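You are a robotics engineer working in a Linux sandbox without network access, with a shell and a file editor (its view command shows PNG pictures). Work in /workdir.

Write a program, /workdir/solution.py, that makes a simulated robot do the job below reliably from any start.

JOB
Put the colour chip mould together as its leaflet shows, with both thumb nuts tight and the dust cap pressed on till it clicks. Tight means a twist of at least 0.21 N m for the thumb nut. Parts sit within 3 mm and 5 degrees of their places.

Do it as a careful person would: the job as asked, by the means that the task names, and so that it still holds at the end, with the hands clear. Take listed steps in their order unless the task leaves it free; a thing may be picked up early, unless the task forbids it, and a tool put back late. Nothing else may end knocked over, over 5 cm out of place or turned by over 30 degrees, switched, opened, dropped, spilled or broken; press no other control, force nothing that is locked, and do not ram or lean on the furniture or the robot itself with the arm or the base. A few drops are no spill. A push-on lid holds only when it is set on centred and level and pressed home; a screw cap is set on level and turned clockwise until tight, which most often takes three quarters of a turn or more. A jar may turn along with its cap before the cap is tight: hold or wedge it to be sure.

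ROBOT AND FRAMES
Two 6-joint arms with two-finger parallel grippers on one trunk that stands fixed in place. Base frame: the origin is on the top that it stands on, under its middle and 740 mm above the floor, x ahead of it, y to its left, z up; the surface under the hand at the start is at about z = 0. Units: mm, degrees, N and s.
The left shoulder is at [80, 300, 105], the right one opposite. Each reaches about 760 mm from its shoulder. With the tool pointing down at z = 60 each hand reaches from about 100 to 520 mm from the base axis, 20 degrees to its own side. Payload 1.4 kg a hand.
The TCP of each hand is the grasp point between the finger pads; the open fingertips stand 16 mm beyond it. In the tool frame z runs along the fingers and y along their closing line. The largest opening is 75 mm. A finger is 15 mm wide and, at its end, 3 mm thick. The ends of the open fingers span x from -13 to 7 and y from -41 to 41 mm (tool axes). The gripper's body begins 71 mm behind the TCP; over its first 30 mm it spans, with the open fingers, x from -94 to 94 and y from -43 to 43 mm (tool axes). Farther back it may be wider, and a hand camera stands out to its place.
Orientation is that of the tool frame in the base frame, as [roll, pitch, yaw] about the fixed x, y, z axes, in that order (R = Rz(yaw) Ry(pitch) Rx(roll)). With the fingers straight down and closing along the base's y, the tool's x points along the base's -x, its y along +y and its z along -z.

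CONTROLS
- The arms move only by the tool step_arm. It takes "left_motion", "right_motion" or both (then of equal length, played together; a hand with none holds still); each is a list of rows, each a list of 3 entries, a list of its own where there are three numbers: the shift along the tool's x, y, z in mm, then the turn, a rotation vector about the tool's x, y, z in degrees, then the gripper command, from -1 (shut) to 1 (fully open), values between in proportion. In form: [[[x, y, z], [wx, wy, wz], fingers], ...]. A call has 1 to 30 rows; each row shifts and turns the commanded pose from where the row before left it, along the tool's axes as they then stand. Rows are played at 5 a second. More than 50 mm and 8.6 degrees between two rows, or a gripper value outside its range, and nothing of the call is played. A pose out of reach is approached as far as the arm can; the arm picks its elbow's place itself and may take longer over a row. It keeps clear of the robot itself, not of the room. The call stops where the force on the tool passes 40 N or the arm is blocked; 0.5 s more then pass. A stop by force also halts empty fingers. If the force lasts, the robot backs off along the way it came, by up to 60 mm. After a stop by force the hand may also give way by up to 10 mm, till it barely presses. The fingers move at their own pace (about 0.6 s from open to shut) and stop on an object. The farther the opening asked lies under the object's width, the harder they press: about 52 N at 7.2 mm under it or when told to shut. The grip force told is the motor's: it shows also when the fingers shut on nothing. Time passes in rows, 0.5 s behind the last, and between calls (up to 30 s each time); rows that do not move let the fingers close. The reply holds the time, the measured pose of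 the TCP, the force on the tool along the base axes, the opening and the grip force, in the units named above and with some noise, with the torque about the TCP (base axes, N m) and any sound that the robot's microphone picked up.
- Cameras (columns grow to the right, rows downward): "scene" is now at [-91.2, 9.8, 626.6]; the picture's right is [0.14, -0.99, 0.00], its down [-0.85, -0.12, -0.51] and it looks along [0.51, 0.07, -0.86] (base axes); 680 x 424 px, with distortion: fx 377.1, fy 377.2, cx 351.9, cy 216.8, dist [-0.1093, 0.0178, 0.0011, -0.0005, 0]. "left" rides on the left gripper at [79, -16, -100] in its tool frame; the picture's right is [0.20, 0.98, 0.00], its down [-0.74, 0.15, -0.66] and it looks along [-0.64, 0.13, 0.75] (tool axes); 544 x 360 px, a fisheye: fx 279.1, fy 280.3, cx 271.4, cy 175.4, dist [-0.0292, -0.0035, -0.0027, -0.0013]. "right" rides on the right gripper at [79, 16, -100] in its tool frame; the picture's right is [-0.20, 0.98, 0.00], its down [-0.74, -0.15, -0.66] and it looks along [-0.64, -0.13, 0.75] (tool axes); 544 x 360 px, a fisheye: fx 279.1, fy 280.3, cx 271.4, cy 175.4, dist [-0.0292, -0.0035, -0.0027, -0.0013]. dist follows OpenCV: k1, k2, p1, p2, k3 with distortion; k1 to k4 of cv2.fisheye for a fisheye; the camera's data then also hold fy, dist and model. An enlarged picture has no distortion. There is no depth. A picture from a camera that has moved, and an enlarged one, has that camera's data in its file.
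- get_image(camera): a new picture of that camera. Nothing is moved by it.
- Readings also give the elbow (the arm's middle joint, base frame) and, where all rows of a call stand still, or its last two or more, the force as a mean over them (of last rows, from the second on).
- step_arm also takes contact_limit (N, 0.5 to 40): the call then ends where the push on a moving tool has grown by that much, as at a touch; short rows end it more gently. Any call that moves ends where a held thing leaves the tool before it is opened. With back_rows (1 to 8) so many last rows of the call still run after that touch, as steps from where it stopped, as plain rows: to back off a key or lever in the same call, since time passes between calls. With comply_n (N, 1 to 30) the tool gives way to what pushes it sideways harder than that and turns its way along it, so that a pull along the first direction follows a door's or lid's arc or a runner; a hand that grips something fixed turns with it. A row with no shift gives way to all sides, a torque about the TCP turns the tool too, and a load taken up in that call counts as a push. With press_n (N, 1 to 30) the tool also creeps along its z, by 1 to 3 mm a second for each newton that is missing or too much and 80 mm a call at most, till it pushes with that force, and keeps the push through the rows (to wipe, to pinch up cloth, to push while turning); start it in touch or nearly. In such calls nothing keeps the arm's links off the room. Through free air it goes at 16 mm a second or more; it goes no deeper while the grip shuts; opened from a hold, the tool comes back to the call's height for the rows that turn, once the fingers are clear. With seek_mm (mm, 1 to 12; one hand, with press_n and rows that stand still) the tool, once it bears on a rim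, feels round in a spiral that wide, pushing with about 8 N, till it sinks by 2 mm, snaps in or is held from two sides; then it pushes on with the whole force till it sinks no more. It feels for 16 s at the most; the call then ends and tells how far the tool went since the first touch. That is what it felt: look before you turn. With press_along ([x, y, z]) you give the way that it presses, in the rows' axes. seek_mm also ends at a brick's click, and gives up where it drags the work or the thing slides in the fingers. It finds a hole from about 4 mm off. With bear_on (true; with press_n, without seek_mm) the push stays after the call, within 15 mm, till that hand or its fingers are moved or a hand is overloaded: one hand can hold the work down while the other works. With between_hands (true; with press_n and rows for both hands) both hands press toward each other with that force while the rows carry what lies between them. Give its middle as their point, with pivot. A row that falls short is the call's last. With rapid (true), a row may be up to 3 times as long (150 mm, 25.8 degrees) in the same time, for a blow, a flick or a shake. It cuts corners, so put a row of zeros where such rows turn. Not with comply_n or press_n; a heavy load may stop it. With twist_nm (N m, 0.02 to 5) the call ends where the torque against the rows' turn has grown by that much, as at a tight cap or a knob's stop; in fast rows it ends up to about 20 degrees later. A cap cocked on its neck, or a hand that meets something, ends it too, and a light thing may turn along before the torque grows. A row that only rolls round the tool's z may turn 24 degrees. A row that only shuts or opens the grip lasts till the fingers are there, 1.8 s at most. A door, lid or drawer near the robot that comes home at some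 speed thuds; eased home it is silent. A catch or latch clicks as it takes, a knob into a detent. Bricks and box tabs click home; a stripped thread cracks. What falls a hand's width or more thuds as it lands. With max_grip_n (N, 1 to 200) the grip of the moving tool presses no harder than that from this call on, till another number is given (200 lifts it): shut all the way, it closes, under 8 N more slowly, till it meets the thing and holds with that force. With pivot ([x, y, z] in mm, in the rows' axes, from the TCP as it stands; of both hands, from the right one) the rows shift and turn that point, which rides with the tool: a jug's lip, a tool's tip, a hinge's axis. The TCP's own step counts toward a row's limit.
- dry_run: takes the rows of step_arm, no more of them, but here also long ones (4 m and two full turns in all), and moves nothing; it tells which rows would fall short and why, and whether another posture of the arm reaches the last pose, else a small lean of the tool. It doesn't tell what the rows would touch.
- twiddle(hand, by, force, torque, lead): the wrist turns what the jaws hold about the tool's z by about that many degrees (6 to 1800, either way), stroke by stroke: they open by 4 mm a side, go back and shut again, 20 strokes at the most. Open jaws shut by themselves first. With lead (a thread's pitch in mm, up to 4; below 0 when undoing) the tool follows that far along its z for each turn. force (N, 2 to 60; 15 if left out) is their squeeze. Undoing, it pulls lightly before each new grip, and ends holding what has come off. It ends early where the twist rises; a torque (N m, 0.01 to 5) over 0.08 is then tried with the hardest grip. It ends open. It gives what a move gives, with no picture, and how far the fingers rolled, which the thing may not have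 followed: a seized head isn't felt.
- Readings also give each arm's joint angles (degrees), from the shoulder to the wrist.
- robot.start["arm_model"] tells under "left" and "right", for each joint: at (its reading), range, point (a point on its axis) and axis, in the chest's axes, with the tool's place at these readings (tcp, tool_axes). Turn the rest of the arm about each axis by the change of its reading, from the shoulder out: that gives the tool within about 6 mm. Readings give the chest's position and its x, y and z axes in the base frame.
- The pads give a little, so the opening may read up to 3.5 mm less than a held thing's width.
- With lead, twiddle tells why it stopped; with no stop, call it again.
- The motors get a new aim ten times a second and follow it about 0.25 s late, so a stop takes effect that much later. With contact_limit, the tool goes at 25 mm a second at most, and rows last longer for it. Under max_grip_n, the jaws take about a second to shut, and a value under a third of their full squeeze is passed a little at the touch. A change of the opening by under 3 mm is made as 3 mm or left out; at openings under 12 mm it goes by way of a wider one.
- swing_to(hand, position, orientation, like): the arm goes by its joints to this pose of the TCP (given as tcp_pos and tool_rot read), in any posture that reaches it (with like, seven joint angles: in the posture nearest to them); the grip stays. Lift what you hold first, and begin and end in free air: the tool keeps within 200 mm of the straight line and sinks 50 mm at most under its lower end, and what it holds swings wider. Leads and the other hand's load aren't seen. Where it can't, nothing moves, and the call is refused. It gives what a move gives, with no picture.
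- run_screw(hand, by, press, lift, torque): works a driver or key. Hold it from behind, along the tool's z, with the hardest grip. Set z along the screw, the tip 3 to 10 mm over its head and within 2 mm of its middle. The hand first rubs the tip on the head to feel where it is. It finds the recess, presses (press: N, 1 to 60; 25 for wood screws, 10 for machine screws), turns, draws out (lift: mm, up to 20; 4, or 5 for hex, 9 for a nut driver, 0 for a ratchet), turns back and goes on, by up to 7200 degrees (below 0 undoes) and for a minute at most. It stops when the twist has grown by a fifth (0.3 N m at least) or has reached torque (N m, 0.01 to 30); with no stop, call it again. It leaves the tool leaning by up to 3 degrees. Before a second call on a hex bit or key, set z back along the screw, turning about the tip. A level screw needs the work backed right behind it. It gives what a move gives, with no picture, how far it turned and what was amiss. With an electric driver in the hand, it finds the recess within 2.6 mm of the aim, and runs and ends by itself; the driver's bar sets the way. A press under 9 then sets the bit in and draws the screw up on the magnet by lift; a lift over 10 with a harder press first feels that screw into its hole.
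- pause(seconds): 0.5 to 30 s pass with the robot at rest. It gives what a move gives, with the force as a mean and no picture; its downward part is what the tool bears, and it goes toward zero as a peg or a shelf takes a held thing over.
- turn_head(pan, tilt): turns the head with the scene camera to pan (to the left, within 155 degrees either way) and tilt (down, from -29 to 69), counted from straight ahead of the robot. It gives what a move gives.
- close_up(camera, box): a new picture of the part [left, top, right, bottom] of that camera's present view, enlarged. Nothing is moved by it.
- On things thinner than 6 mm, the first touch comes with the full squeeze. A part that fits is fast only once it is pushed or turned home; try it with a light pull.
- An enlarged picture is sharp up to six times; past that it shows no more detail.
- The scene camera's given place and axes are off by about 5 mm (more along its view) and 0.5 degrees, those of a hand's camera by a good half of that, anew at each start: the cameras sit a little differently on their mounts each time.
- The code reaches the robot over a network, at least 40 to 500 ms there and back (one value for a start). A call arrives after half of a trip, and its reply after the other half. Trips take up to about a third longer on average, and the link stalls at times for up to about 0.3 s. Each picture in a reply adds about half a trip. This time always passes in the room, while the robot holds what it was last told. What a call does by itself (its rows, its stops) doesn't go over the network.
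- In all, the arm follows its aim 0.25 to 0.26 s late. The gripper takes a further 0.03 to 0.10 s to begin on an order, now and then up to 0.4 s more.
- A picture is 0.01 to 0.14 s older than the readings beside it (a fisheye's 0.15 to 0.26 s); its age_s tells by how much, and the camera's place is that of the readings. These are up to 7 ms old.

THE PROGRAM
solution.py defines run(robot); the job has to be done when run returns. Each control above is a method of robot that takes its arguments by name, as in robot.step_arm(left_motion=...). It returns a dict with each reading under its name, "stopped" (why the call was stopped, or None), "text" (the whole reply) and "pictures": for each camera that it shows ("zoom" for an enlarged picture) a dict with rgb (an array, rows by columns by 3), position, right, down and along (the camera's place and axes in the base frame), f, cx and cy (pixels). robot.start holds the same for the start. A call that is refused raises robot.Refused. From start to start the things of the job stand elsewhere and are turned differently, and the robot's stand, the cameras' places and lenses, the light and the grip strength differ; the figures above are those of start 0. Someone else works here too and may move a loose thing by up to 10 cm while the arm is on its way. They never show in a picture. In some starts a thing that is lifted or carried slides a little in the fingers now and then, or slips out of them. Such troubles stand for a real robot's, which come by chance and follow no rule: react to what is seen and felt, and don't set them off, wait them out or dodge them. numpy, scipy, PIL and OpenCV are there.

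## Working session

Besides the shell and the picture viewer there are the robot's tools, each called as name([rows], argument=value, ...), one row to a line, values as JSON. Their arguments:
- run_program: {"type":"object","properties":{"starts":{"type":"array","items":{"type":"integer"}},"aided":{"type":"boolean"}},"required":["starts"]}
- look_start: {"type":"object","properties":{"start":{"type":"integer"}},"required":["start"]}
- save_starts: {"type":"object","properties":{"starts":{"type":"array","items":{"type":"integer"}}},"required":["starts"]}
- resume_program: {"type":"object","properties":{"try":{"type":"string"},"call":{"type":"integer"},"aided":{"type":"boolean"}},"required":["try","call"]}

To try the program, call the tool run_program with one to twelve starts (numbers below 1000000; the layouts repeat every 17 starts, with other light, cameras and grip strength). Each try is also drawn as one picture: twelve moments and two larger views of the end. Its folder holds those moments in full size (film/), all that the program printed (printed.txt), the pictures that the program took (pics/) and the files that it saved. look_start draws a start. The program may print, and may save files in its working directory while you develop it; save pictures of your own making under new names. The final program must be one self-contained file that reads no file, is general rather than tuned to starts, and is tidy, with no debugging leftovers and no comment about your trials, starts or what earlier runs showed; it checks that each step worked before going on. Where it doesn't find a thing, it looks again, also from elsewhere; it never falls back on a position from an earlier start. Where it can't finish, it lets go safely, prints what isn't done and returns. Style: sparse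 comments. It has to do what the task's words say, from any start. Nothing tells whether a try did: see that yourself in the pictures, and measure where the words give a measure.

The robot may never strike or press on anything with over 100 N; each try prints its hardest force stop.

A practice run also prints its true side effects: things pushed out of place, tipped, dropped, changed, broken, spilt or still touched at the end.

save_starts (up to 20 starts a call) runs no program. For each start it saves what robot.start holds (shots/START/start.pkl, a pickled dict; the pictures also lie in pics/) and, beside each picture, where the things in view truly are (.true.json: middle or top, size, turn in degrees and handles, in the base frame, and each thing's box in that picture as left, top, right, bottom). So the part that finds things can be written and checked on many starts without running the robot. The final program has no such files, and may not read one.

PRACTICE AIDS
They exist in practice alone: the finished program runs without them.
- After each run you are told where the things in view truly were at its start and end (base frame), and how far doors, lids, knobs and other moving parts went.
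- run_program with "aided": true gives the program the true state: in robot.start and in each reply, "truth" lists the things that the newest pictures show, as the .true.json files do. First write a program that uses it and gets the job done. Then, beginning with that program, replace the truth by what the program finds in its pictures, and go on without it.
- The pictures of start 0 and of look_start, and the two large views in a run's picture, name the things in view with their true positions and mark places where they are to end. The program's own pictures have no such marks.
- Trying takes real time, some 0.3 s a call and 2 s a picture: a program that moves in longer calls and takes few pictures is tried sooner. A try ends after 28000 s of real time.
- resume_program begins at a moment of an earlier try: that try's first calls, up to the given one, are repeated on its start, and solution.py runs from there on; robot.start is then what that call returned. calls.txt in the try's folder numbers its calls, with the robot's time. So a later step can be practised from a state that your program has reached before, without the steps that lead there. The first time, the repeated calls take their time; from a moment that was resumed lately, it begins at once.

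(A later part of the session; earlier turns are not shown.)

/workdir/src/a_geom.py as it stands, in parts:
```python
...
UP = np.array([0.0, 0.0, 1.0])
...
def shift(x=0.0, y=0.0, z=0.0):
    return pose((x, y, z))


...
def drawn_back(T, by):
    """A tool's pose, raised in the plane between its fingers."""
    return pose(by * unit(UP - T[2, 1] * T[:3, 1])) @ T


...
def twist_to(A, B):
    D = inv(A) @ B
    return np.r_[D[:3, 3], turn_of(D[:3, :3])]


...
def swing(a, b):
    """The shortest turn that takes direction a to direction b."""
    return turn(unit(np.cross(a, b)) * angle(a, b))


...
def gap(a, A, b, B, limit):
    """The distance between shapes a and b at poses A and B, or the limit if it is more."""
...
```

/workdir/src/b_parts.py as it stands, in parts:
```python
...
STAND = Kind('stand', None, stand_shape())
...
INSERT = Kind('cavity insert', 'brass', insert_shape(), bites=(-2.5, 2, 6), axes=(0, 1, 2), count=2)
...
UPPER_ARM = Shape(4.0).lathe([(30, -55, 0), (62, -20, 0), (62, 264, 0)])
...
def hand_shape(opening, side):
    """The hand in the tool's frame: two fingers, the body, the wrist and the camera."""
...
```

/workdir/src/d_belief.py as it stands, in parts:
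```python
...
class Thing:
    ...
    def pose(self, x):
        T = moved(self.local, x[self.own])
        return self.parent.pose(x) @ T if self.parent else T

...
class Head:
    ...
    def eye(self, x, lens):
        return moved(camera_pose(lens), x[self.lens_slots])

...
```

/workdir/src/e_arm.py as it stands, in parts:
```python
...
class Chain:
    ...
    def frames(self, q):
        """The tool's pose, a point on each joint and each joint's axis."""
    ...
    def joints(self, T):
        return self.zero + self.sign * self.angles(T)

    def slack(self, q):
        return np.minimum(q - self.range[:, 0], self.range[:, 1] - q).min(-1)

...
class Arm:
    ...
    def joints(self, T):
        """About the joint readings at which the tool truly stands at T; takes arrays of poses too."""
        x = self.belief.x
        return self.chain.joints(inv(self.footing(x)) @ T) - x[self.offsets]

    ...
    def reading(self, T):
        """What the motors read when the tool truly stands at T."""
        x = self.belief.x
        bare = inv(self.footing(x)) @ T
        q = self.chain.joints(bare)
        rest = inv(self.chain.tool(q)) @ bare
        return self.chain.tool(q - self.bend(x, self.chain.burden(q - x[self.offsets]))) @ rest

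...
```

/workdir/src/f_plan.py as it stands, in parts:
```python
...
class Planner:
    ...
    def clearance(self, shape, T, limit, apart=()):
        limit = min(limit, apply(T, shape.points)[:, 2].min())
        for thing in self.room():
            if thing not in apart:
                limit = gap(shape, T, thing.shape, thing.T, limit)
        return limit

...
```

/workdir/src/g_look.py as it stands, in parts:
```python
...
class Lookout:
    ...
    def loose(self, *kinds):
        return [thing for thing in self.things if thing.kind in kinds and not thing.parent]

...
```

```bash
cd /workdir; cat src/c_vision.py src/d_belief.py
```

```text
# ---------------------------------------------------------------- seeing

def camera_pose(data):
    axes = np.column_stack([data['right'], data['down'], data['along']])
    return pose(data['position'], Rotation.from_matrix(axes).as_matrix())


def to_pixels(lens, X):
    """Pixels of points that are given in the camera's frame."""
    x = X[:, :2] / np.maximum(X[:, 2:], 1.0)
    k = lens.get('dist')
    if k is not None:
        r = norm(x, axis=1, keepdims=True) + 1e-9
        if lens.get('model') == 'fisheye':
            t = np.arctan(r)
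            x = x / r * t * (1 + k[0] * t ** 2 + k[1] * t ** 4 + k[2] * t ** 6 + k[3] * t ** 8)
        else:
            r = np.minimum(r, 1.6)
            x = x * (1 + k[0] * r ** 2 + k[1] * r ** 4)
    return x * (lens['f'], lens.get('fy', lens['f'])) + (lens['cx'], lens['cy'])


def slopes(picture):
    """Products of a picture's slopes along x and y, summed over its colours."""
    gx, gy = (cv2.Sobel(picture, cv2.CV_32F, *d) / 8 for d in ((1, 0), (0, 1)))
    return [(a * b).sum(2) for a, b in ((gx, gx), (gx, gy), (gy, gy))]


class View:
    """A picture, its camera, and the bodies that may hide things in it."""

    def __init__(self, data, camera):
        self.lens, self.camera = data, camera
        self.block([])
        self.eye = camera.eye(camera.belief.x, data)
        self.rgb = np.asarray(data['rgb'])
        self.size = np.array(self.rgb.shape[1::-1])
        self.grain = max(0.5, float(np.median(norm(np.diff(self.tone, axis=1), axis=2))))

    @property
    @lru_cache(2)
    def tone(self):
        return cv2.GaussianBlur(np.sqrt(np.float32(self.rgb) + 12) * 20, (0, 0), 0.8)

    def pixels(self, X):
        return to_pixels(self.lens, apply(inv(self.eye), np.atleast_2d(X)))

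    def ray(self, uv):
        """The direction to a pixel of an enlarged picture."""
        return unit(self.eye[:3, :3] @ np.r_[(uv - (self.lens['cx'], self.lens['cy'])) / self.lens['f'], 1])

    def at_height(self, point, z):
        """The point at height z that is seen behind or before this one."""
        eye = self.eye[:3, 3]
        return eye + (point - eye) * (z - eye[2]) / (point[..., 2:] - eye[2])

    @property
    @lru_cache(2)
    def tints(self):
        hue, depth, light = cv2.split(cv2.cvtColor(cv2.blur(np.float32(self.rgb) / 255, (3, 3)), cv2.COLOR_RGB2HSV))
        tints = {'brass': (np.abs(hue - 50) < 18) & (depth > 0.35), 'orange': (np.abs(hue - 23) < 13) & (depth > 0.5),
                 'red': (np.abs(hue - 180) > 166) & (depth > 0.45), 'black': light < 0.33}
        tints['steel'] = ~np.any([tints['brass'], tints['orange'], tints['red'], light < 0.15], 0)
        tints['blue'] = (np.abs(hue - 215) < 25) & (depth > 0.3) & (light > 0.25)
        return tints

    def cover(self, bodies, margin=0):
        """A mask of where these convex bodies, given by their corners, lie in the picture."""
        mask = np.zeros(self.rgb.shape[:2], np.uint8)
        for points in bodies:
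            points = points[apply(inv(self.eye), points)[:, 2] > 20]
            if len(points):
                hull = cv2.convexHull(np.clip(self.pixels(points), -2e4, 2e4).astype(np.int32))
                cv2.fillConvexPoly(mask, hull, 1)
                cv2.polylines(mask, [hull], True, 1, 1 + int(2 * margin))
        return mask > 0

    def patches(self, colour, z):
        """The convex outlines at height z of the large patches of a colour on the table, the largest first."""
        x, y = np.meshgrid(np.arange(-50, 560, 2.0), np.arange(-760, 760, 2.0))
        uv = self.pixels(np.c_[x.ravel(), y.ravel(), np.full(x.size, z)]).reshape(*x.shape, 2)
        plan = cv2.remap(self.tints[colour].astype(np.uint8), uv.astype(np.float32), None, cv2.INTER_NEAREST)
        plan = cv2.morphologyEx(plan, cv2.MORPH_OPEN, np.ones((3, 3)))
        rims = [rim for rim in cv2.findContours(plan, cv2.RETR_EXTERNAL, cv2.CHAIN_APPROX_SIMPLE)[0]
                if cv2.contourArea(rim) > 1200]
        return [(2 * cv2.convexHull(rim)[:, 0] + (x[0, 0], y[0, 0])).astype(np.float32)
                for rim in sorted(rims, key=cv2.contourArea, reverse=True)]

    def knots(self, mask, size):
        """Pixels round which sharp edges of several directions crowd within the mask, the clearest first."""
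        xx, xy, yy = slopes(self.tone - cv2.GaussianBlur(self.tone, (0, 0), 2.5))
        weight = mask * (xx + yy) / (xx + yy + (2 + 2 * self.grain) ** 2) * (xx + yy > (1 + self.grain) ** 2)
        bent = weight * np.array([xx + yy, xx - yy, 2 * xy]) / (xx + yy + 1e-6)
        step = max(1, int(size / 5))
        total, a, b = (cv2.GaussianBlur(cv2.blur(layer, (step, step))[::step, ::step], (0, 0), size / step,
                                        borderType=cv2.BORDER_CONSTANT) for layer in bent.astype(np.float32))
        crowd = (total - np.hypot(a, b)) * size
        peaks = np.argwhere((crowd >= cv2.dilate(crowd, np.ones((5, 5)))) & (crowd > 0.15))
        return step * peaks[np.argsort(-crowd[tuple(peaks.T)])][:, ::-1]

    def inside(self, uv, border=3):
        return ((uv > border) & (uv < self.size - 1 - border)).all(-1)

    def scale(self, point):
        """Pixels to a mm at that point."""
        return self.lens['f'] / max(apply(inv(self.eye), point)[2], 1.0)

    def block(self, things):
        placed = [(solid, T) for shape, T in ((thing.shape, thing.T) for thing in things) for solid in shape.solids]
        self.blockers = [(solid, inv(T)) for solid, T in placed]
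        self.balls = np.reshape([(*apply(T, solid.middle), solid.radius) for solid, T in placed], (-1, 4))

    def outline(self, shape, T, blocked=True):
        eye = self.eye[:3, 3]
        rows = shape.outline(apply(inv(T), eye))
        X = apply(T, rows[:, :3])
        seen = self.inside(self.pixels(X))
        if blocked and seen.any():
            middle = X[seen].mean(0)
            ray, to = unit(middle - eye), self.balls[:, :3] - eye
            aside = norm(to - np.outer(to @ ray, ray), axis=1) - self.balls[:, 3]
            for i in np.flatnonzero(aside < norm(X[seen] - middle, axis=1).max() + 1):
                solid, back = self.blockers[i]
                seen &= ~solid.hides(apply(back, eye), apply(back, X), 0.4)
        return rows[seen]

    def trace(self, rows, T):
        """Pixels, normals and weights of outline rows; edges seen end-on count less."""
        uv = self.pixels(apply(T, rows[:, :3]))
        along = self.pixels(apply(T, rows[:, :3] + 0.1 * rows[:, 3:6])) - uv
        weight = rows[:, 6] * np.minimum(1, norm(along, axis=1) / (0.1 * self.scale(T[:3, 3])))
        return uv, unit(along)[:, ::-1] * (1, -1), weight

    def crossings(self, uv, normal, reach):
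        """Offsets along each normal and how clear an edge peaks there (0 to 1)."""
        d = np.arange(-reach - 2, reach + 2.01, 0.5)
        profile = 0
        for t in (-2, -1, 0, 1, 2):
            at = (uv + t * normal[:, ::-1] * (1, -1))[:, None] + d[:, None] * normal[:, None]
            profile = profile + cv2.remap(self.tone, at.astype(np.float32), None, cv2.INTER_LINEAR,
                                          borderMode=cv2.BORDER_REPLICATE)
        slope = norm(profile[:, 3:] - profile[:, :-3], axis=2) / 7.5
        a, b, c = slope[:, :-2], slope[:, 1:-1], slope[:, 2:]
        offset = d[1:-4] + 0.75 + 0.25 * np.clip((c - a) / (2 * b - a - c + 1e-6), -1, 1)
        return offset, np.where((b >= a) & (b > c), b * b / (b * b + (1.2 + self.grain) ** 2), 0)

    @lru_cache(4)
    def edge_maps(self, shrink):
        """How clear an edge lies near each pixel of the shrunk picture, for twelve normals."""
        xx, xy, yy = slopes(cv2.resize(self.tone, None, fx=1 / shrink, fy=1 / shrink, interpolation=cv2.INTER_AREA))
        maps = []
        for a in np.arange(12) * np.pi / 12:
            across = np.maximum((xx - yy) * np.cos(2 * a) + 2 * xy * np.sin(2 * a) - 0.6 * (xx + yy), 0)
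            clear = (across / (across + 0.4 * (2.5 + self.grain) ** 2)).astype(np.float32)
            maps.append(cv2.GaussianBlur(clear, (0, 0), 0.7) - 0.5 * cv2.blur(clear, (9, 9)))
        return np.array(maps)

    @lru_cache(2)
    def padded_maps(self, shrink, pad):
        return np.pad(self.edge_maps(shrink), ((0, 0), (pad, pad + 1), (pad, pad + 1)))


def spread(T, shifts, turns):
    """Covariance of a twist of T from standard deviations along and about the outer axes."""
    R = np.kron(np.eye(2), T[:3, :3])
    return R.T @ np.diag(np.r_[np.broadcast_to(shifts, 3), np.broadcast_to(turns, 3)] ** 2.0) @ R


class Fit:
    """A pose, how much of its outline is borne out (0 to 1), and what the pictures alone say of it."""

    def __init__(self, T, score=0.0, seen=0.0, info=np.zeros((6, 6)), pull=np.zeros(6)):
        self.T, self.score, self.seen, self.info, self.pull = T, score, seen, info, pull
        self.evidence = seen * (score - 0.5)


def refine(shape, T, views, prior, cov, off=1.0):
    """Moves the pose T, whose edges may be off by some mm, till they lie on those of the views."""
    stiffness = np.linalg.inv(cov)
    scale = views[0].scale(T[:3, 3])
    fine = max(0.8, 0.17 * scale)
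    for width in (*np.geomspace(max(off * scale, 2 * fine), fine, 7), fine):
        info, pull, found, total = np.zeros((6, 6)), np.zeros(6), 0.0, 0.0
        for view in views:
            rows = view.outline(shape, T)
            if len(rows) < 6:
                continue
            uv, normal, weight = view.trace(rows, T)
            offset, clear = view.crossings(uv, normal, np.ceil(2.5 * width))
            likely = clear * np.exp(-0.5 * (offset / width) ** 2)
            best = np.arange(len(uv)), likely.argmax(1)
            J = np.column_stack([((view.pixels(apply(moved(T, d), rows[:, :3])) - uv) * normal).sum(1)
                                 for d in 0.01 * np.eye(6)]) / 0.01
            w = weight * likely[best] * min(1, 40 / weight.sum()) / (0.5 * width) ** 2
            info += J.T @ (J * w[:, None])
            pull += J.T @ (w * offset[best])
            found += weight @ likely[best]
            total += weight.sum()
        if not total:
            return Fit(T)
        step = np.linalg.solve(info + stiffness, pull + stiffness @ twist_to(T, prior))
        T = moved(T, step)
    return Fit(T, found / total, total * shape.step, info, pull - info @ step)


def shaken(fit, fitted, merit, enough):
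    """Starts a middling fit anew from near by, since it may have caught the wrong one of two close rims."""
    for nudge in np.random.default_rng(0).normal(0, np.repeat([0.7, 4], 3), (20, 6)):
        if 0.38 < fit.score < enough:
            fit = max(fit, fitted(moved(fit.T, nudge), 0.5), key=merit)
    return fit


def slide(shape, T, view, reach, grid, blocked=True):
    """The two best (score, pose) pairs when the shape is slid up to reach mm across the view."""
    rows = view.outline(shape, T, blocked)
    if len(rows) < 6:
        return []
    length = rows[:, 6].sum() * shape.step
    rows = rows[::1 + len(rows) // 120]
    scale = view.scale(T[:3, 3])
    shrink = int(np.clip(round(scale * grid), 1, 10))
    uv, normal, weight = view.trace(rows, T)
    n = 4 * int(np.ceil(reach * scale / shrink / 4))
    maps = view.padded_maps(shrink, n)
    bins = np.round(np.arctan2(normal[:, 1], normal[:, 0]) * 12 / np.pi).astype(int) % 12
    weight = weight / (np.bincount(bins, weight)[bins] + 1e-6) ** 0.25
    score = np.zeros((2 * n + 1, 2 * n + 1), np.float32)
    for (u, v), b, w in zip(np.round((uv + 0.5) / shrink - 0.5).astype(int), bins, weight / weight.sum()):
        score += w * maps[b, v:v + 2 * n + 1, u:u + 2 * n + 1]
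    peaks = np.argwhere(score >= cv2.dilate(score, np.ones((5, 5))))
    peaks = peaks[np.argsort(-score[tuple(peaks.T)])[:2]]
    return [(score[v, u] * length ** 0.5, pose(view.eye[:3, :3] @ np.array([u - n, v - n, 0]) * shrink / scale) @ T)
            for v, u in peaks]


def grid_for(kind):
    return float(np.clip(kind.radius / 14, 0.8, 2.0))


def sweep(kind, shape, guesses, view, reach):
    """Likely poses of a part that lies about as in one of the guesses, up to reach mm from it."""
    hits = [(score, pose(view.at_height(T[:3, 3], guess[2, 3]), T[:3, :3])) for guess in guesses
            for score, T in slide(shape, guess, view, reach, grid_for(kind), False)]
    hits.sort(key=lambda hit: -hit[0])
    return [T for _, T in hits if T[2, 2] > 0.99][:1] + [T for _, T in hits[:7]]


def polish(kind, shape, hits, view, favourite=None, fully=True):
    """The best fit that the hits lead to; in doubt an upright one, or one that lies like the favourite."""
    def fitted(T, off):
        cov = spread(T, 4, 10)
        cov[5, 5] *= 0.01 if kind.turned else 1
        return refine(shape, T, [view], T, cov, off)

    def merit(fit):
        alike = favourite is not None and kind.turn_between(fit.T, favourite) < 25
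        return fit.evidence + 0.1 * kind.radius * ((fit.T[2, 2] > 0.8) + 2 * alike)

    best = max((fitted(T, 1.2 * grid_for(kind)) for T in hits), key=merit, default=Fit(np.eye(4)))
    if fully and len(kind.faces) > 1:
        best = shaken(best, fitted, merit, 0.78)
        best = max([best, *(fitted(best.T @ spin(*flip), 0.5) for flip in 180 * np.eye(3))], key=merit)
    return best


# ---------------------------------------------------------------- what is known

class Belief:
    """One Kalman filter over the errors of arms and cameras and the poses of things."""

    def __init__(self):
        self.x, self.P = np.zeros(0), np.zeros((0, 0))
        self.things = []

    def add(self, mean, deviation):
        slots = len(self.x) + np.arange(len(mean))
        self.x, self.P = np.r_[self.x, mean], np.pad(self.P, (0, len(mean)))
        self.P[slots, slots] = np.square(deviation)
        return slots

    def fade(self, slots, keep, fresh):
        """Keeps that share of what is known of the slots and adds a fresh covariance."""
        self.x[slots] *= keep
        self.P[slots] *= np.reshape(keep, (-1, 1))
        self.P[:, slots] *= keep
        self.P[np.ix_(slots, slots)] += fresh

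    def expect(self, thing, view):
        """Where the thing should appear, the Jacobian of that pose and its covariance."""
        def seen(x):
            T = inv(view.camera.eye(x, view.lens)) @ thing.pose(x)
            return pose(T[:3, 3] * (1 + x[thing.shrink]), T[:3, :3])

        T, H = seen(self.x), np.zeros((6, len(self.x)))
        for i in {*thing.slots, *thing.shrink, *view.camera.lens_slots}:
            x = self.x.copy()
            x[i] += 0.01
            H[:, i] = twist_to(T, seen(x)) / 0.01
        return view.eye @ T, H, H @ self.P @ H.T + 1e-4 * np.eye(6)

    def match(self, thing, view):
        """The best fit of a thing near where it is expected."""
        T, _, S = self.expect(thing, view)
        kind, shape = thing.kind, thing.shape
        draws = np.random.default_rng(0).multivariate_normal(np.zeros(6), S, 40)
        across = np.std(draws[:, :3] @ T[:3, :3].T @ view.eye[:3, :2], 0).max()
        wobble = np.radians(draws[:, 3:].std(0).max()) * norm(shape.edges[:, :3], axis=1).max()
        guesses = [T] + [moved(T, d) for d in draws[:int(3 * wobble ** 2)]]
        hits = [hit for G in guesses for hit in slide(shape, G, view, 3 * across + 1, grid_for(kind))]
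        hits = sorted(hits, key=lambda hit: -hit[0])[:4]

        def fitted(guess, off):
            fit = refine(shape, guess, [view], T, S, off)
            off = twist_to(T, fit.T)
            fit.surprise = off @ np.linalg.solve(S, off)
            return fit

        def merit(fit):
            return fit.score - 0.003 * fit.surprise

        fit = max((fitted(G, np.clip(wobble, 0.7, 2.5)) for G in (T, *(hit[1] for hit in hits))), key=merit)
        return shaken(fit, fitted, merit, 0.7) if len(kind.faces) > 1 else fit

    def learn(self, thing, view, fit):
        T, H, S = self.expect(thing, view)
        floor = spread(inv(view.eye) @ T, (0.12, 0.12, 0.004 * norm(T[:3, 3] - view.eye[:3, 3])), 0.15)
        gain = self.P @ H.T @ np.linalg.inv(np.eye(6) + fit.info @ (S + floor))
        self.x += gain @ (fit.info @ twist_to(T, fit.T) + fit.pull)
        self.P -= gain @ fit.info @ H @ self.P
        self.P = (self.P + self.P.T) / 2
        for other in self.things:
            other.local = moved(other.local, self.x[other.own])
            self.x[other.own] = 0
        view.eye = view.camera.eye(self.x, view.lens)


class Thing:
    """Something with an uncertain pose, either in the room or riding on a hand or another thing."""

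    def __init__(self, belief, kind, T, cov):
        self.belief, self.kind, self.shape = belief, kind, kind.shape
        self.own = belief.add(np.zeros(6), 0)
        self.shrink = belief.add([0], 0.25 / kind.radius * (kind in PARTS))  # it may look smaller than its model
        self.put(T, cov)
        belief.things.append(self)

    def put(self, T, cov, parent=None):
        self.parent = parent
        self.local = inv(parent.T) @ T if parent else T
        self.belief.fade(self.own, 0, cov)

    def loosen(self, shifts, turns):
        self.belief.fade(self.own, 1, spread(self.T, shifts, turns))

    def pose(self, x):
        T = moved(self.local, x[self.own])
        return self.parent.pose(x) @ T if self.parent else T

    @property
    def T(self):
        return self.pose(self.belief.x)

    def bodies(self):
        """Corners of its convex bodies, but for the board that things lie on and the pole that the head is on."""
        return [apply(self.T, solid.points) for solid in self.shape.solids[self.kind in (STAND, BOARD):]]

    @property
    def slots(self):
        return [*self.own, *(self.parent.slots if self.parent else ())]


class Head:
    """The scene camera."""

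    def __init__(self, robot, belief):
        self.robot, self.belief = robot, belief
        self.lens_slots = belief.add(np.zeros(6), [4, 4, 8, 0.45, 0.45, 0.45])
        self.lens = robot.start['pictures']['scene']

    def eye(self, x, lens):
        return moved(camera_pose(lens), x[self.lens_slots])

    def face(self, point):
        self.robot.turn_head(pan=float(np.degrees(np.arctan2(point[1], point[0] + 65))), tilt=60)
        self.lens = self.robot.get_image(camera='scene')['pictures']['scene']
        return View(self.lens, self)

    def look(self, points):
        size = np.array(self.lens['rgb'].shape[1::-1])
        uv = np.clip(View(self.lens, self).pixels(points), 0, size)
        half = np.maximum(np.ptp(uv, axis=0), size / 6) / 2
        middle = np.clip((uv.min(0) + uv.max(0)) / 2, half, size - half)
        reply = self.robot.close_up(camera='scene', box=[int(v) for v in (*(middle - half), *(middle + half))])
        return View(reply['pictures']['zoom'], self)
```

```bash
cd /workdir; cat dev.py z_debug.py ed.py lg.sh mkstate.py show.py build.sh
```

```text
import os
os.environ['OMP_NUM_THREADS']=os.environ['OPENBLAS_NUM_THREADS']='1'
import glob,pickle,json,sys,os
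for _f in sorted(glob.glob('/workdir/src/*.py')): exec(compile(open(_f).read(),_f,'exec'),globals())
np.set_printoptions(suppress=True,linewidth=170,precision=2)
def load(f):
    p=json.load(open(f+'.json')); p['rgb']=cv2.imread(f+'.png')[:,:,::-1].copy(); return p
def draw(view,items,k=1,gain=1.0):
    im=np.clip(view.rgb*gain,0,255).astype(np.uint8)
    if k!=1: im=cv2.resize(im,None,fx=k,fy=k,interpolation=cv2.INTER_CUBIC)
    for it in items:
        shape,T=it[:2]; col=it[2] if len(it)>2 else (0,255,0)
        rows=view.outline(shape,T)
        if len(rows):
            for u,v in (view.pixels(apply(T,rows[:,:3]))+.5)*k-.5: im[int(round(v)),int(round(u))]=col
    return im
def montage(ims,out,cols=3,labels=None,scale=1):
    h=max(i.shape[0] for i in ims);w=max(i.shape[1] for i in ims)
    W=np.zeros((h*((len(ims)+cols-1)//cols),w*min(cols,len(ims)),3),np.uint8)
    for n,i in enumerate(ims):
        i=np.ascontiguousarray(i).astype(np.uint8)
        if labels: cv2.putText(i,str(labels[n]),(4,16),0,.5/min(scale,1)**.5,(255,255,0),1)
        W[(n//cols)*h:(n//cols)*h+i.shape[0],(n%cols)*w:(n%cols)*w+i.shape[1]]=i
    if scale!=1: W=cv2.resize(W,None,fx=scale,fy=scale,interpolation=cv2.INTER_AREA)
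    cv2.imwrite(out,W[:,:,::-1])
def rpose(r,h): return pose(r[h+'_tcp_pos'],Rotation.from_euler('xyz',r[h+'_tool_rot'],degrees=True).as_matrix())
class Fixed:
    def __init__(s,T): s.T=T;s.belief=Belief();s.lens_slots=[]
    def eye(s,x,lens): return s.T
def view_of(pic,eye=None): return View(pic,Fixed(camera_pose(pic) if eye is None else eye))
class FakeRobot:
    def __init__(s,n): s.start=pickle.load(open('/workdir/shots/%d/start.pkl'%n,'rb'))
KINDS={k.name:k for k in(RUNNER,INSERT,CORE_PIN,GUIDE_PIN,PLATE,NUT,BUSH,RING,CAP)}
def survey_log(n):
    return pickle.load(open(glob.glob('/workdir/runs/00[678]_start%d/log.pkl'%n)[0],'rb'))
def truth_of(n):
    D=survey_log(n); out=[]
    for th in [D['start']['truth']]+[e['r'].get('truth',[]) for e in D['log'] if 'r' in e]:
        for t in th:
            if 'centre' in t and not any(o['name']==t['name'] and norm(np.subtract(o['centre'],t['centre']))<4 for o in out): out.append(t)
    return out
def truth_job(n):
    J=Job(FakeRobot(n)); th=truth_of(n)
    by=[t for t in th if t['name']=='top plate'][0]['centre'][1]+20
    J.board=J.add(BOARD,shift(315,by),0,0);J.add(LEAFLET,shift(497,by,2),0,0)
    for t in th:
        if 'yaw' not in t: continue
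        T=pose(t['centre'],turn([0,0,t['yaw']]))
        if t['name']=='mould bolster': J.bolster=J.add(BOLSTER,raised(T,-12),1,1)
        elif t['name'] in KINDS: J.add(KINDS[t['name']],T@spin(y=t['tilt'] if KINDS[t['name']].turned else 0),3,5)
    return J
def loadstate(run,n):
    class U(pickle.Unpickler):
        def persistent_load(s,k): return None if k=='robot' else eval(k)
    return U(open(glob.glob('/workdir/runs/%s*/state_%s.pkl'%(run,n))[-1],'rb')).load()
import re
def pic_of(run,n):
    d=sorted(glob.glob('/workdir/runs/%s*'%run))[-1];c=d+'/thumbs.pkl'
    th=lambda f:cv2.resize(cv2.imread(f),(40,40),interpolation=cv2.INTER_AREA)[3:].astype(np.int16)
    if not os.path.exists(c): pickle.dump({f[:-4]:th(f) for f in glob.glob(d+'/pics/*zoom.png')},open(c,'wb'))
    T=pickle.load(open(c,'rb'));o=th(d+'/o%03d.jpg'%n)
    return min(T,key=lambda f:np.abs(T[f]-o).mean())
def state_before(run,n):
    d=sorted(glob.glob('/workdir/runs/%s*'%run))[-1];s=None
    for l in open(d+'/log.txt'):
        if 'STATE' in l: s=l.split()[-1]
        if ' o%d '%n in l: break
    return loadstate(run,s or min(int(re.findall(r'state_(\d+)',f)[0]) for f in glob.glob(d+'/state_*')))
def replay(run,n,J=None):
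    J=J or state_before(run,n);pic=load(pic_of(run,n))
    if pic['rgb'].shape[0]!=pic['rgb'].shape[1]: return J,View(pic,J.head)
    C=camera_pose(pic)
    def fitness(arm):
        T=C@inv(arm.seat);q=arm.chain.joints(T);return norm(twist_to(arm.chain.tool(q),T))+1e3*(arm.chain.slack(q)<-5)
    arm=min(J.arms,key=fitness);arm.stand(C@inv(arm.seat));return J,View(pic,arm)
def fresh(J):
    J.things[0].shape=STAND.shape;J.planner.spurned=[];J.attempt=None;J.use=lambda a:None
    return J
_ASK=[0]
def _can(s,legs,*poses):
    _ASK[0]+=1;return True
def offline(): Arm.can=_can
def route(J,p,seats=None):
    import time
    seats=seats or [s for s in J.seats if s.kind is p.kind and not s.part]
    t=time.time();_ASK[0]=0;m=J.plan(p,seats)
    print(p.kind.name,p.T[:3,3],p.T[:3,2],'%.1fs'%(time.time()-t),'asked',_ASK[0])
    if m:
        T=p.T@m.take;G=m.goal@m.leave
        print('   ',m.arm.name,'cost %.1f own %.1f'%(m.cost,J.planner.own_cost(m.arm,T)),T[:3,3].round(),'z',T[:3,2],'x',T[:3,0],m.arm.joints(T).round(),'->',G[:3,3].round(),G[:3,2],m.goal[:3,2],m.seat,m.opening)
    return m


# ---- dev only: logging
import time as _time, pickle as _pickle
_N=[0];_LOG=open('log.txt','w');_T0=_time.time()
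np.set_printoptions(suppress=True,linewidth=200,precision=1)
def _p(*a): print('%5.0f'%(_time.time()-_T0),*a,file=_LOG,flush=True)
def _save(view,items,label):
    im=np.clip(view.rgb,0,255).astype(np.uint8)
    for shape,T,col in items:
        rows=view.outline(shape,T)
        if len(rows):
            for u,v in view.pixels(apply(T,rows[:,:3])): im[int(round(v)),int(round(u))]=col
    im=np.ascontiguousarray(im[:,:,::-1]);_N[0]+=1
    cv2.putText(im,'%d %s'%(_N[0],label),(4,18),0,.6,(0,255,255),1);cv2.imwrite('o%03d.jpg'%_N[0],im,[1,92]);return _N[0]
def _wrap(cls,name,after=None,before=None):
    f=getattr(cls,name)
    def g(self,*a,**k):
        if before: before(self,*a,**k)
        r=f(self,*a,**k)
        if after: after(r,self,*a,**k)
        return r
    setattr(cls,name,g)
_TR=[[]]
def _tr(kind,T):
    c=[t for t in _TR[0] if 'centre' in t and kind.name in t['name']]
    if not c: return ''
    t=min(c,key=lambda t:norm(T[:3,3]-t['centre']));return 'TRUE %s t%s y%s'%(np.array(t['centre']).astype(int),t.get('tilt'),t.get('yaw'))
def _match(fit,self,thing,view):
    T=thing.T;d=twist_to(T,fit.T);R=T[:3,:3]
    n=_save(view,[(thing.shape,T,(255,0,0)),(thing.shape,fit.T,(0,255,0))],'%s %.2f'%(thing.kind.name,fit.score))
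    _p('  o%d %s score %.2f seen %.0f sur %.0f d'%(n,thing.kind.name,fit.score,fit.seen,fit.surprise),R@d[:3],R@d[3:],'at',fit.T[:3,3],_tr(thing.kind,fit.T))
_wrap(Belief,'match',_match)
_polish=polish
def polish(kind,shape,hits,view,favourite=None,fully=True):
    flips=fully
    fit=_polish(kind,shape,hits,view,favourite,flips)
    if isinstance(view.camera,Arm) and flips and (favourite is not None or fit.score>.6):
        n=_save(view,[(shape,fit.T,(0,255,0))],'polish %s %.2f'%(kind.name,fit.score))
        _p('  o%d polish %s %.2f'%(n,kind.name,fit.score),fit.T[:3,3],'axis',fit.T[:3,2]*10,_tr(kind,fit.T))
    return fit
def _plan(m,self,part,*a):
    if m is None: return _p('plan NONE',part.kind.name,part.T[:3,3],part.T[:3,2]*10)
    T=part.T@m.take;G=m.goal@m.leave
    _p('plan',part.kind.name,m.arm.name,'cost %.1f'%m.cost,'from',T[:3,3],'z',T[:3,2]*10,'to',G[:3,3],'z',G[:3,2]*10,'seat',m.seat,m.opening)
_wrap(Planner,'plan',_plan)
_wrap(Arm,'grip',lambda r,s,o,*a:_p('  grip',s.name,o,'->',s.opening,s.reply[s.name+'_grasp_force']))
def _go(r,s,T,*a,**k): _p('  go',T[:3,3],'miss',s.T[:3,3]-T[:3,3],turn_of(s.T[:3,:3]@T[:3,:3].T),'lag',s.lag)
_wrap(Arm,'go',_go)
_wrap(Hands,'height',lambda r,s,arm,seat:_p('  height %.1f'%r,'off',apply(inv(seat.T),arm.load.T[:3,3])[:2],'F',arm.reply[arm.name+'_contact_force']))
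_wrap(Hands,'stir',before=lambda s,arm,T,r:_p('  stir',r))
_wrap(Hands,'check_load',lambda r,s,arm,v:_p('  held',arm.load.local[:3,3],'axis',arm.load.local[:3,2]*57.3))
def _inst(r,s,view,part,seat): _p('INSTALLED' if seat.part else 'NOT SEATED',part.kind.name,twist_to(seat.T,part.T),'clock',view.camera.reply['clock'],'call',_CALLS[0])
_wrap(Hands,'confirm',_inst)
import traceback as _tb
_wrap(Job,'recover',before=lambda s,t:_p('TROUBLE',t,'call',_CALLS[0],'in',[f.name for f in _tb.extract_tb(t.__traceback__) if f.name not in('g','<lambda>','build')],*([] if isinstance(t,Failed) else ['BUG',''.join(_tb.format_exception(t))])))
_CALLS=[0]
class _Count:
    def __init__(s,r): s._r=r
    def __getattr__(s,n):
        f=getattr(s._r,n)
        if n in('start','Refused'): return f
        def g(*a,**k):
            _CALLS[0]+=1;r=f(*a,**k)
            if r.get('pictures'): _TR[0]=r.get('truth') or []
            return r
        return g
_run=run
_STATE=None
class _P(_pickle.Pickler):
    def persistent_id(s,o):
        if isinstance(o,_Count): return 'robot'
        if isinstance(o,(type,Kind)):
            return next((k for k,v in globals().items() if v is o and k[0]!='_'),None)
        if isinstance(o,Shape):
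            return next((k+'.shape' for k,v in globals().items() if isinstance(v,Kind) and v.shape is o),None)
def _dump(job,tag):
    job.calls=_CALLS[0]
    for c in (job.head,*job.arms):
        c.lens=dict(c.lens);c.lens['rgb']=np.zeros(c.lens['rgb'].shape,np.uint8)
    for a in job.arms: a.reply={k:v for k,v in a.reply.items() if k not in('pictures','truth')}
    with open('state_%d.pkl'%_CALLS[0],'wb') as f: _P(f).dump(job)
    _p('STATE',tag,_CALLS[0])
def run(robot):
    robot=_Count(robot)
    if _STATE is None: return _run(robot)
    import io,zlib,base64
    class U(_pickle.Unpickler):
        def persistent_load(s,k): return robot if k=='robot' else eval(k)
    job=U(io.BytesIO(zlib.decompress(base64.b64decode(_STATE)))).load();_CALLS[0]=job.calls
    try: _resumed(job)
    except Failed as t: print('Not done:',t)
def _resumed(job): job.build();job.withdraw()
_LAST=[None]
def _step(r,s):
    key=(r and r[0],sum(bool(x.part) for x in s.seats))
    if key!=_LAST[0] and s.base.part and not any(a.load for a in s.arms): _LAST[0]=key;_dump(s,r and r[0])
_wrap(Job,'next_step',_step)
_wrap(Nut,'look',lambda r,s:_p('  nut turned %.0f z %.2f'%(s.turned,s.part.local[2,3])))
_wrap(Nut,'tighten',lambda r,s:_p('TIGHT',s.arm.name,s.span,'turned %.0f'%s.turned,_TW[-14:]))
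_TW=[]
_wrap(Arm,'note',lambda r,s,reply:_TW.append(reply[s.name+'_ft_torque'][2]))
_wrap(Job,'press',lambda r,s,cap:_p('PRESS',s.clicked,cap.local[:3,3]))
_wrap(Job,'review',lambda r,s:_p('REVIEW',[bool(x.part) for x in s.seats[:7]]))
_wrap(Job,'withdraw',before=lambda s:_p('END',s.next_step() and s.next_step()[0],'cpu %.0f'%_time.process_time(),'clock',s.arms[0].reply['clock'],'calls',_CALLS[0]))
_TROUBLES=[0]
def _cap(s,t):
    _TROUBLES[0]+=1
    if _TROUBLES[0]>_MAXT: _p('END too many troubles','cpu %.0f'%_time.process_time());raise SystemExit('too many troubles')
_MAXT=7
_wrap(Job,'recover',before=_cap)
def _note(r,s,reply):
    for line in reply.get('text','').split('\n'):
        if 'heard' in line: _p('  SOUND',line,reply[s.name+'_contact_force'])
    if reply.get('stopped'): _p('  STOPPED',reply['stopped'])
_wrap(Arm,'note',_note)
_wrap(Hands,'calibrate',lambda r,s,arm:_p('CAL',arm.name,s.belief.x[arm.lens_slots]))
def _truthcheck(r,s):
    th=[t for t in s.robot.get_image(camera='scene').get('truth',[]) if 'centre' in t]
    tb=[t for t in th if 'bolster' in t['name']]
    out='SURVEY missing %s'%[k.name for k in PARTS if s.missing(k)]
    if tb:
        off=s.bolster.T[:3,3]-(np.array(tb[0]['centre'])-(0,0,12));out+=' off %s'%off
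        for p in s.loose(*PARTS):
            d=min([norm(p.T[:3,3]-off-t['centre']) for t in th if t['name']==p.kind.name]+[999])
            if d>15: out+=' FALSE %s %s'%(p.kind.name,p.T[:3,3])
    _p(out)
_wrap(Job,'survey',_truthcheck)
def _scanned(r,s,kind,views,*a,**k):
    if views and isinstance(views[0].camera,Head): _p('scan',kind.name,len(views),[p.T[:3,3].round().tolist() for p in s.loose(kind)])
_wrap(Lookout,'scan',_scanned)
def sub(f,a,b):
    f='src/'+f if not f.startswith('z_') else f
    s=open(f).read(); assert s.count(a)==1,(f,a[:80],s.count(a)); open(f,'w').write(s.replace(a,b))
def between(f,a,b,new):
    f='src/'+f if not f.startswith('z_') else f
    s=open(f).read(); assert s.count(a)==1,(f,a,s.count(a)); i=s.index(a); j=s.index(b,i+1) if b else len(s); open(f,'w').write(s[:i]+new+s[j:])
#!/bin/bash
# key lines of a run log
for d in "$@"; do for f in runs/$d*/log.txt; do echo "== $f"; grep -E "SURVEY|REVIEW|TROUBLE|INSTALLED|NOT SEATED|STOPPED|SOUND|stir|TIGHT|PRESS|END" $f | cut -c1-${W:-150}; done; done
import sys,glob,zlib,base64
f=glob.glob('runs/%s*/state_%s.pkl'%(sys.argv[1],sys.argv[2]))[-1]
open('z_state.py','w').write('\n_STATE=%r\n'%base64.b64encode(zlib.compress(open(f,'rb').read(),9)));print(f)
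import sys,glob
from dev import *
d=sorted(glob.glob('runs/%s*'%sys.argv[1]))[-1]
ims=[cv2.imread('%s/o%03d.jpg'%(d,int(n)))[:,:,::-1] for n in sys.argv[2:]]
n=len(ims);cols=min(n,4 if n>6 or n==4 else 3)
montage(ims,'v/a.png',cols,scale=min(1,1700/(cols*max(i.shape[1] for i in ims))))
#!/bin/bash
# usage: build.sh [extra dev files]
cd /workdir; cat src/*.py "$@" > solution.py; python3 -m py_compile solution.py
```

```bash
cd /workdir; ls runs | tail -40 | tr '\n' ' '; grep -n "cavity insert" runs/021_start3*/log.txt runs/021_start20*/log.txt 2>/dev/null | grep -E "plan|INSTALLED" | cut -c1-220 | head -20
```

```text
007_start2 007_start3 007_start5 007_start6 007_start7 007_start9 008_start10 008_start12 008_start13 008_start14 008_start15 008_start16 009_start14 009_start31 010_start5 011_start5 012_start5 013_start5 014_start5 015_start22 016_start22 017_start22 018_start22 019_start22 020_start22 021_start17 021_start20 021_start23 021_start26 022_start26 023_start26 025_start34 025_start35 025_start36 025_start37 025_start38 025_start40 025_start41 025_start43 026_start37 runs/021_start20/log.txt:89:  430 plan cavity insert left cost 51.2 from [155.9 299.6  34.4] z [-1.7 -6.1 -7.7] to [265.6 267.1  34.8] z [ 3.5 -6.1 -7.1] seat None [48, 48]
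runs/021_start20/log.txt:90:  431 plan cavity insert left cost 25.5 from [257.9 154.5  39.1] z [-0.6  2.5 -9.7] to [144.8 156.7  46.7] z [ 1.3  2.6 -9.6] seat 0 [54, 54]
runs/021_start20/log.txt:91:  431 plan cavity insert left cost 25.5 from [257.9 154.5  39.1] z [-0.6  2.5 -9.7] to [144.8 156.7  46.7] z [ 1.3  2.6 -9.6] seat 0 [54, 54]
runs/021_start20/log.txt:95:  440 plan cavity insert left cost 23.9 from [256.8 154.2  39.1] z [-0.7  2.5 -9.7] to [144.8 156.7  46.6] z [ 1.3  2.6 -9.6] seat 0 [54, 54]
runs/021_start20/log.txt:124:  506 INSTALLED cavity insert [-0.8  0.4  0.  -0.   0.   0. ] clock 288.5 call 160
runs/021_start20/log.txt:126:  506 plan cavity insert left cost 50.8 from [155.  296.6  30.8] z [-1.7 -6.1 -7.7] to [271.8 235.4  31.6] z [ 0.  -7.1 -7.1] seat None [48, 48]
runs/021_start20/log.txt:127:  506 plan cavity insert left cost 50.8 from [155.  296.6  30.8] z [-1.7 -6.1 -7.7] to [271.8 235.4  31.6] z [ 0.  -7.1 -7.1] seat None [48, 48]
runs/021_start20/log.txt:131:  520 plan cavity insert left cost 49.1 from [153.  299.1  32.7] z [-1.8 -6.1 -7.7] to [271.8 238.6  34.8] z [ 0.  -7.1 -7.1] seat None [48, 48]
runs/021_start20/log.txt:146:  668 plan cavity insert left cost 21.8 from [271.1 225.9  39.7] z [  0.4   0.8 -10. ] to [147.1 104.2  47.5] z [ 1.5  0.  -9.9] seat 0 [54, 54]
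runs/021_start20/log.txt:147:  669 plan cavity insert left cost 21.8 from [271.1 225.9  39.7] z [  0.4   0.8 -10. ] to [147.1 104.2  47.5] z [ 1.5  0.  -9.9] seat 0 [54, 54]
runs/021_start20/log.txt:151:  678 plan cavity insert left cost 20.6 from [277.5 230.3  39.5] z [  0.   0. -10.] to [147.1 104.2  47.7] z [ 1.5  0.  -9.9] seat 0 [54, 54]
runs/021_start20/log.txt:182:  792 INSTALLED cavity insert [-0.2 -0.3  0.   0.  -0.   0. ] clock 403.0 call 231
```

```bash
cd /workdir; sed -n 126,146p runs/021_start20/log.txt | cut -c1-200; cat > z_exp.py <<'E'

def _resumed(job):
    job.things[0].shape=STAND.shape
    P=job.planner
    part=min(job.loose(INSERT),key=lambda p:p.T[0,3]);k=INSERT;arm=job.arms[0]
    tools=part.T@k.grips;ok=(tools[:,2,2]<-.45)&(abs(tools[:,2,1])<.6)&(arm.chain.slack(arm.joints(tools))>2)&(k.flaws<2.5)&(k.flaws>1)
    def ask(T):
        rows=[[*twist_to(arm.aim,arm.reading(T)).reshape(2,3).tolist(),1]]
        return job.robot.dry_run(left_motion=rows)['text']
    def free(T):
        hand=hand_shape(50,arm.side);sh,el=arm.chain.frames(arm.joints(T))[1][1:3]
        return '%.0f/%.0f'%(gap(hand,T,UPPER_ARM,pose(sh,swing(UP,el-sh)),99),gap(hand,T,STAND.shape,np.eye(4),99))
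    for g in np.flatnonzero(ok):
        T=tools[g];c=P.clearance(hand_shape(round(k.widths[g]+7),arm.side),T,9,[part])
        if c>-3:
            print(T[:3,2]*10,T[:3,0]*10,arm.joints(T).round(),'room %.1f'%c,free(T),free(drawn_back(T,45)),free(T@shift(z=-40)))
            for X in (T,drawn_back(T,45),T@shift(z=-40)): print('     ',ask(X)[:260].replace('\n',' | '))
E
./build.sh z_debug.py z_state.py z_exp.py
```

```text
  506 plan cavity insert left cost 50.8 from [155.  296.6  30.8] z [-1.7 -6.1 -7.7] to [271.8 235.4  31.6] z [ 0.  -7.1 -7.1] seat None [48, 48]
  506 plan cavity insert left cost 50.8 from [155.  296.6  30.8] z [-1.7 -6.1 -7.7] to [271.8 235.4  31.6] z [ 0.  -7.1 -7.1] seat None [48, 48]
  518   grip left 61.0 -> 60.8 0.1
  519   o49 polish cavity insert 0.87 [150.2 288.4  17.8] axis [-2.3  0.1  9.7] TRUE [153 288  19] t14 y-31.0
  520   o50 cavity insert score 0.87 seen 303 sur 0 d [ 0.1 -0.1 -0.9] [ 0.  0. -0.] at [150.2 288.4  17.8] TRUE [153 288  19] t14 y-31.0
  520 plan cavity insert left cost 49.1 from [153.  299.1  32.7] z [-1.8 -6.1 -7.7] to [271.8 238.6  34.8] z [ 0.  -7.1 -7.1] seat None [48, 48]
  522   grip left 48 -> 47.8 0.0
  524   go [147.  302.8  67. ] miss [2.  1.2 3. ] [ 2.3 -2.8 -1.6] lag [0. 0. 0.]
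  526   go [148.9 301.6  55.9] miss [0.3 0.2 0.6] [ 2.2 -2.3 -1.6] lag [-2.8 -2.  -2. ]
  528   o51 cavity insert score 0.86 seen 304 sur 1 d [ 0.2 -0.2 -0.1] [ 0.3  0.1 -0.2] at [150.3 288.2  17.8] TRUE [153 288  19] t14 y-31.0
  530   go [152.5 299.2  36.6] miss [ 0.4  0.7 -0. ] [ 2.2 -2.5 -1.7] lag [-3.3 -3.2 -2.4]
  531   go [153.2 298.8  32.7] miss [ 0.4  0.4 -0.4] [ 2.2 -2.5 -1.7] lag [-3.3 -3.2 -2.4]
  532   grip left 0 -> 35.8 53.3
  541   go [145.7 303.4  75.9] miss [ 2.5  2.3 -7.9] [ 4.  -3.8 -1.9] lag [-11.4 -10.2  21.2]
  542   o52 cavity insert score 0.85 seen 269 sur 4 d [-0.6 -0.9  0.4] [ 0.4 -1.4  1.3] at [145.4 295.9  53.6] TRUE [148 296  53] t19 y-36.0
  542   held [ 1.2 -0.1 18. ] axis [ 39.6   0.6 -41.4]
  552   o53 cavity insert score 0.85 seen 271 sur 1 d [0.1 0.  0.3] [ 0.1 -0.4  0. ] at [265.3 225.3  50.9] TRUE [268 226  52] t4 y-2.0
  552   held [ 1.3 -0.2 17.9] axis [ 39.6   1.  -41.4]
  575   go [272.1 239.5  38. ] miss [-0.2 -0.1 -0.2] [ 4.8 -2.4 -2.2] lag [-6.5 -7.9 20.5]
  642   grip left 48 -> 48.0 0.1
  668 plan cavity insert left cost 21.8 from [271.1 225.9  39.7] z [  0.4   0.8 -10. ] to [147.1 104.2  47.5] z [ 1.5  0.  -9.9] seat 0 [54, 54]
```

resume_program(try="025_start37", call=51, aided=true)

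```text
start 37: the program ran to its end; ended at 99 s after 78 calls; force stops 0; side effects: none; picture: runs/027_start37/film.png
truly, at the start (base frame, mm): mould bolster middle [146.0, 131.0, 40.0], turned -87.0 degrees; cavity insert middle [256.0, 157.0, 21.0], turned 105.0 degrees; guide pin middle [447.0, 168.0, 29.0], turned 105.0 degrees; core pin middle [448.0, 246.0, 23.0], turned -121.0 degrees; cavity insert middle [154.0, 288.0, 19.0], turned -31.0 degrees; guide pin middle [451.0, 139.0, 29.0], turned -62.0 degrees; core pin middle [486.0, -138.0, 12.0], turned -46.0 degrees; runner block middle [335.0, 312.0, 21.0], turned -177.0 degrees; top plate middle [390.0, -5.0, 23.0], turned -90.0 degrees; sprue bush middle [384.0, -264.0, 25.0], turned -136.0 degrees; locating ring middle [321.0, -260.0, 14.0], turned -174.0 degrees; dust cap middle [157.0, -280.0, 13.0], turned 10.0 degrees; thumb nut middle [461.0, -230.0, 17.0], turned 57.0 degrees; thumb nut middle [231.0, -268.0, 17.0], turned -32.0 degrees; orange t-shirt middle [353.0, 464.0, 32.0], its own corners (two of the hem, then the upper outer ends) [[393.0, 417.0, 2.0], [353.0, 481.0, 1.0], [372.0, 575.0, 7.0], [422.0, 495.0, 13.0]], the middle of its top edge [374.0, 584.0, 4.0], 19% lying open; folded orange t-shirt middle [281.0, -428.0, 31.0], turned -89.0 degrees
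truly, at the end (base frame, mm): mould bolster middle [146.0, 131.0, 40.0], turned -87.0 degrees; cavity insert middle [256.0, 157.0, 21.0], turned 105.0 degrees; guide pin middle [447.0, 168.0, 29.0], turned 105.0 degrees; core pin middle [448.0, 246.0, 23.0], turned -121.0 degrees; cavity insert middle [154.0, 288.0, 19.0], turned -31.0 degrees; guide pin middle [451.0, 139.0, 29.0], turned -62.0 degrees; runner block middle [335.0, 312.0, 21.0], turned -177.0 degrees; top plate middle [390.0, -5.0, 23.0], turned -90.0 degrees; dust cap middle [157.0, -280.0, 13.0], turned 10.0 degrees; thumb nut middle [231.0, -268.0, 17.0], turned -32.0 degrees; orange t-shirt middle [353.0, 464.0, 32.0], its own corners (two of the hem, then the upper outer ends) [[393.0, 417.0, 2.0], [353.0, 481.0, 1.0], [372.0, 575.0, 7.0], [422.0, 495.0, 13.0]], the middle of its top edge [374.0, 584.0, 4.0], 19% lying open; blue kit board middle [315.0, 15.0, 12.0], turned -90.0 degrees; air compressor power switch middle [615.0, 666.0, 43.0], turned to -0.0 degrees (shut 0.0, open 50.0); mould leaflet middle [590.0, 15.0, 133.0], turned -90.0 degrees
truly, parts that move: air compressor power switch turns from 0 (shut) to 50 (open) degrees: -0 at the start, -0 to -0 on the way, -0 at the end
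 would fall short: row 1 (row 1: the arm would meet the robot's body; short by 22.0 mm and 6.0 degrees; no clear posture reaches the last pose from here; it does with the tool turned by [-12.0, 6.0, 6.0] degrees about the base axes)
      every row is in reach
[-4.1  3.6 -8.4] [-7.7  3.6  5.3] [ 25.   9. 133.  70.  99.  -0.] room -0.7 -37/4 -34/21 -20/33
      left hand would fall short: row 1 (row 1: the arm would meet the robot's body; short by 27.0 mm and 7.0 degrees; no clear posture reaches the last pose from here; it does with the tool turned by [-11.0, 5.0, 8.0] degrees about the base axes)
      every row is in reach
      every row is in reach
[ 2.5  0.  -9.7] [ 8.3 -5.1  2.1] [-44. -76. 159.  86.  80. 106.] room 9.0 -55/-56 -59/-35 -61/-44
      left hand would fall short: row 1 (row 1: the arm would meet the robot's body; short by 78.0 mm and 27.0 degrees; no clear posture reaches the last pose from here)
      left hand would fall short: row 1 (row 1: the arm would meet the robot's body; short by 64.0 mm and 23.0 degrees; no clear posture reaches the last pose from here)
      left hand would fall short: row 1 (row 1: the arm would meet the robot's body; short by 68.0 mm and 24.0 degrees; no clear posture reaches the last pose from here)
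[ 5.5 -1.9 -8.1] [ 6.8 -4.7  5.7] [-130.  -33.  166.   79.   73.   13.] room 9.0 -50/-51 -56/-57 -56/-50
      left hand would fall short: row 1 (row 1: the arm would meet the robot's body; short by 80.0 mm and 29.0 degrees; no clear posture reaches the last pose from here)
      left hand would fall short: row 1 (row 1: the arm would meet the robot's body; short by 70.0 mm and 27.0 degrees; no clear posture reaches the last pose from here)
      left hand would fall short: row 1 (row 1: the arm would meet the robot's body; short by 77.0 mm and 29.0 degrees; no clear posture reaches the last pose from here)
[ 6.3 -2.5 -7.3] [ 6.  -4.4  6.7] [-133.  -18.  166.   72.   73.    9.] room 0.7 -48/-49 -59/-52 -56/-46
      left hand would fall short: row 1 (row 1: the arm would meet the robot's body; short by 80.0 mm and 29.0 degrees; no clear posture reaches the last pose from here)
      left hand would fall short: row 1 (row 1: the arm would meet the robot's body; short by 71.0 mm and 27.0 degrees; no clear posture reaches the last pose from here)
      left hand would fall short: row 1 (row 1: the arm would meet the robot's body; short by 81.0 mm and 30.0 degrees; no clear posture reaches the last pose from here)
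```

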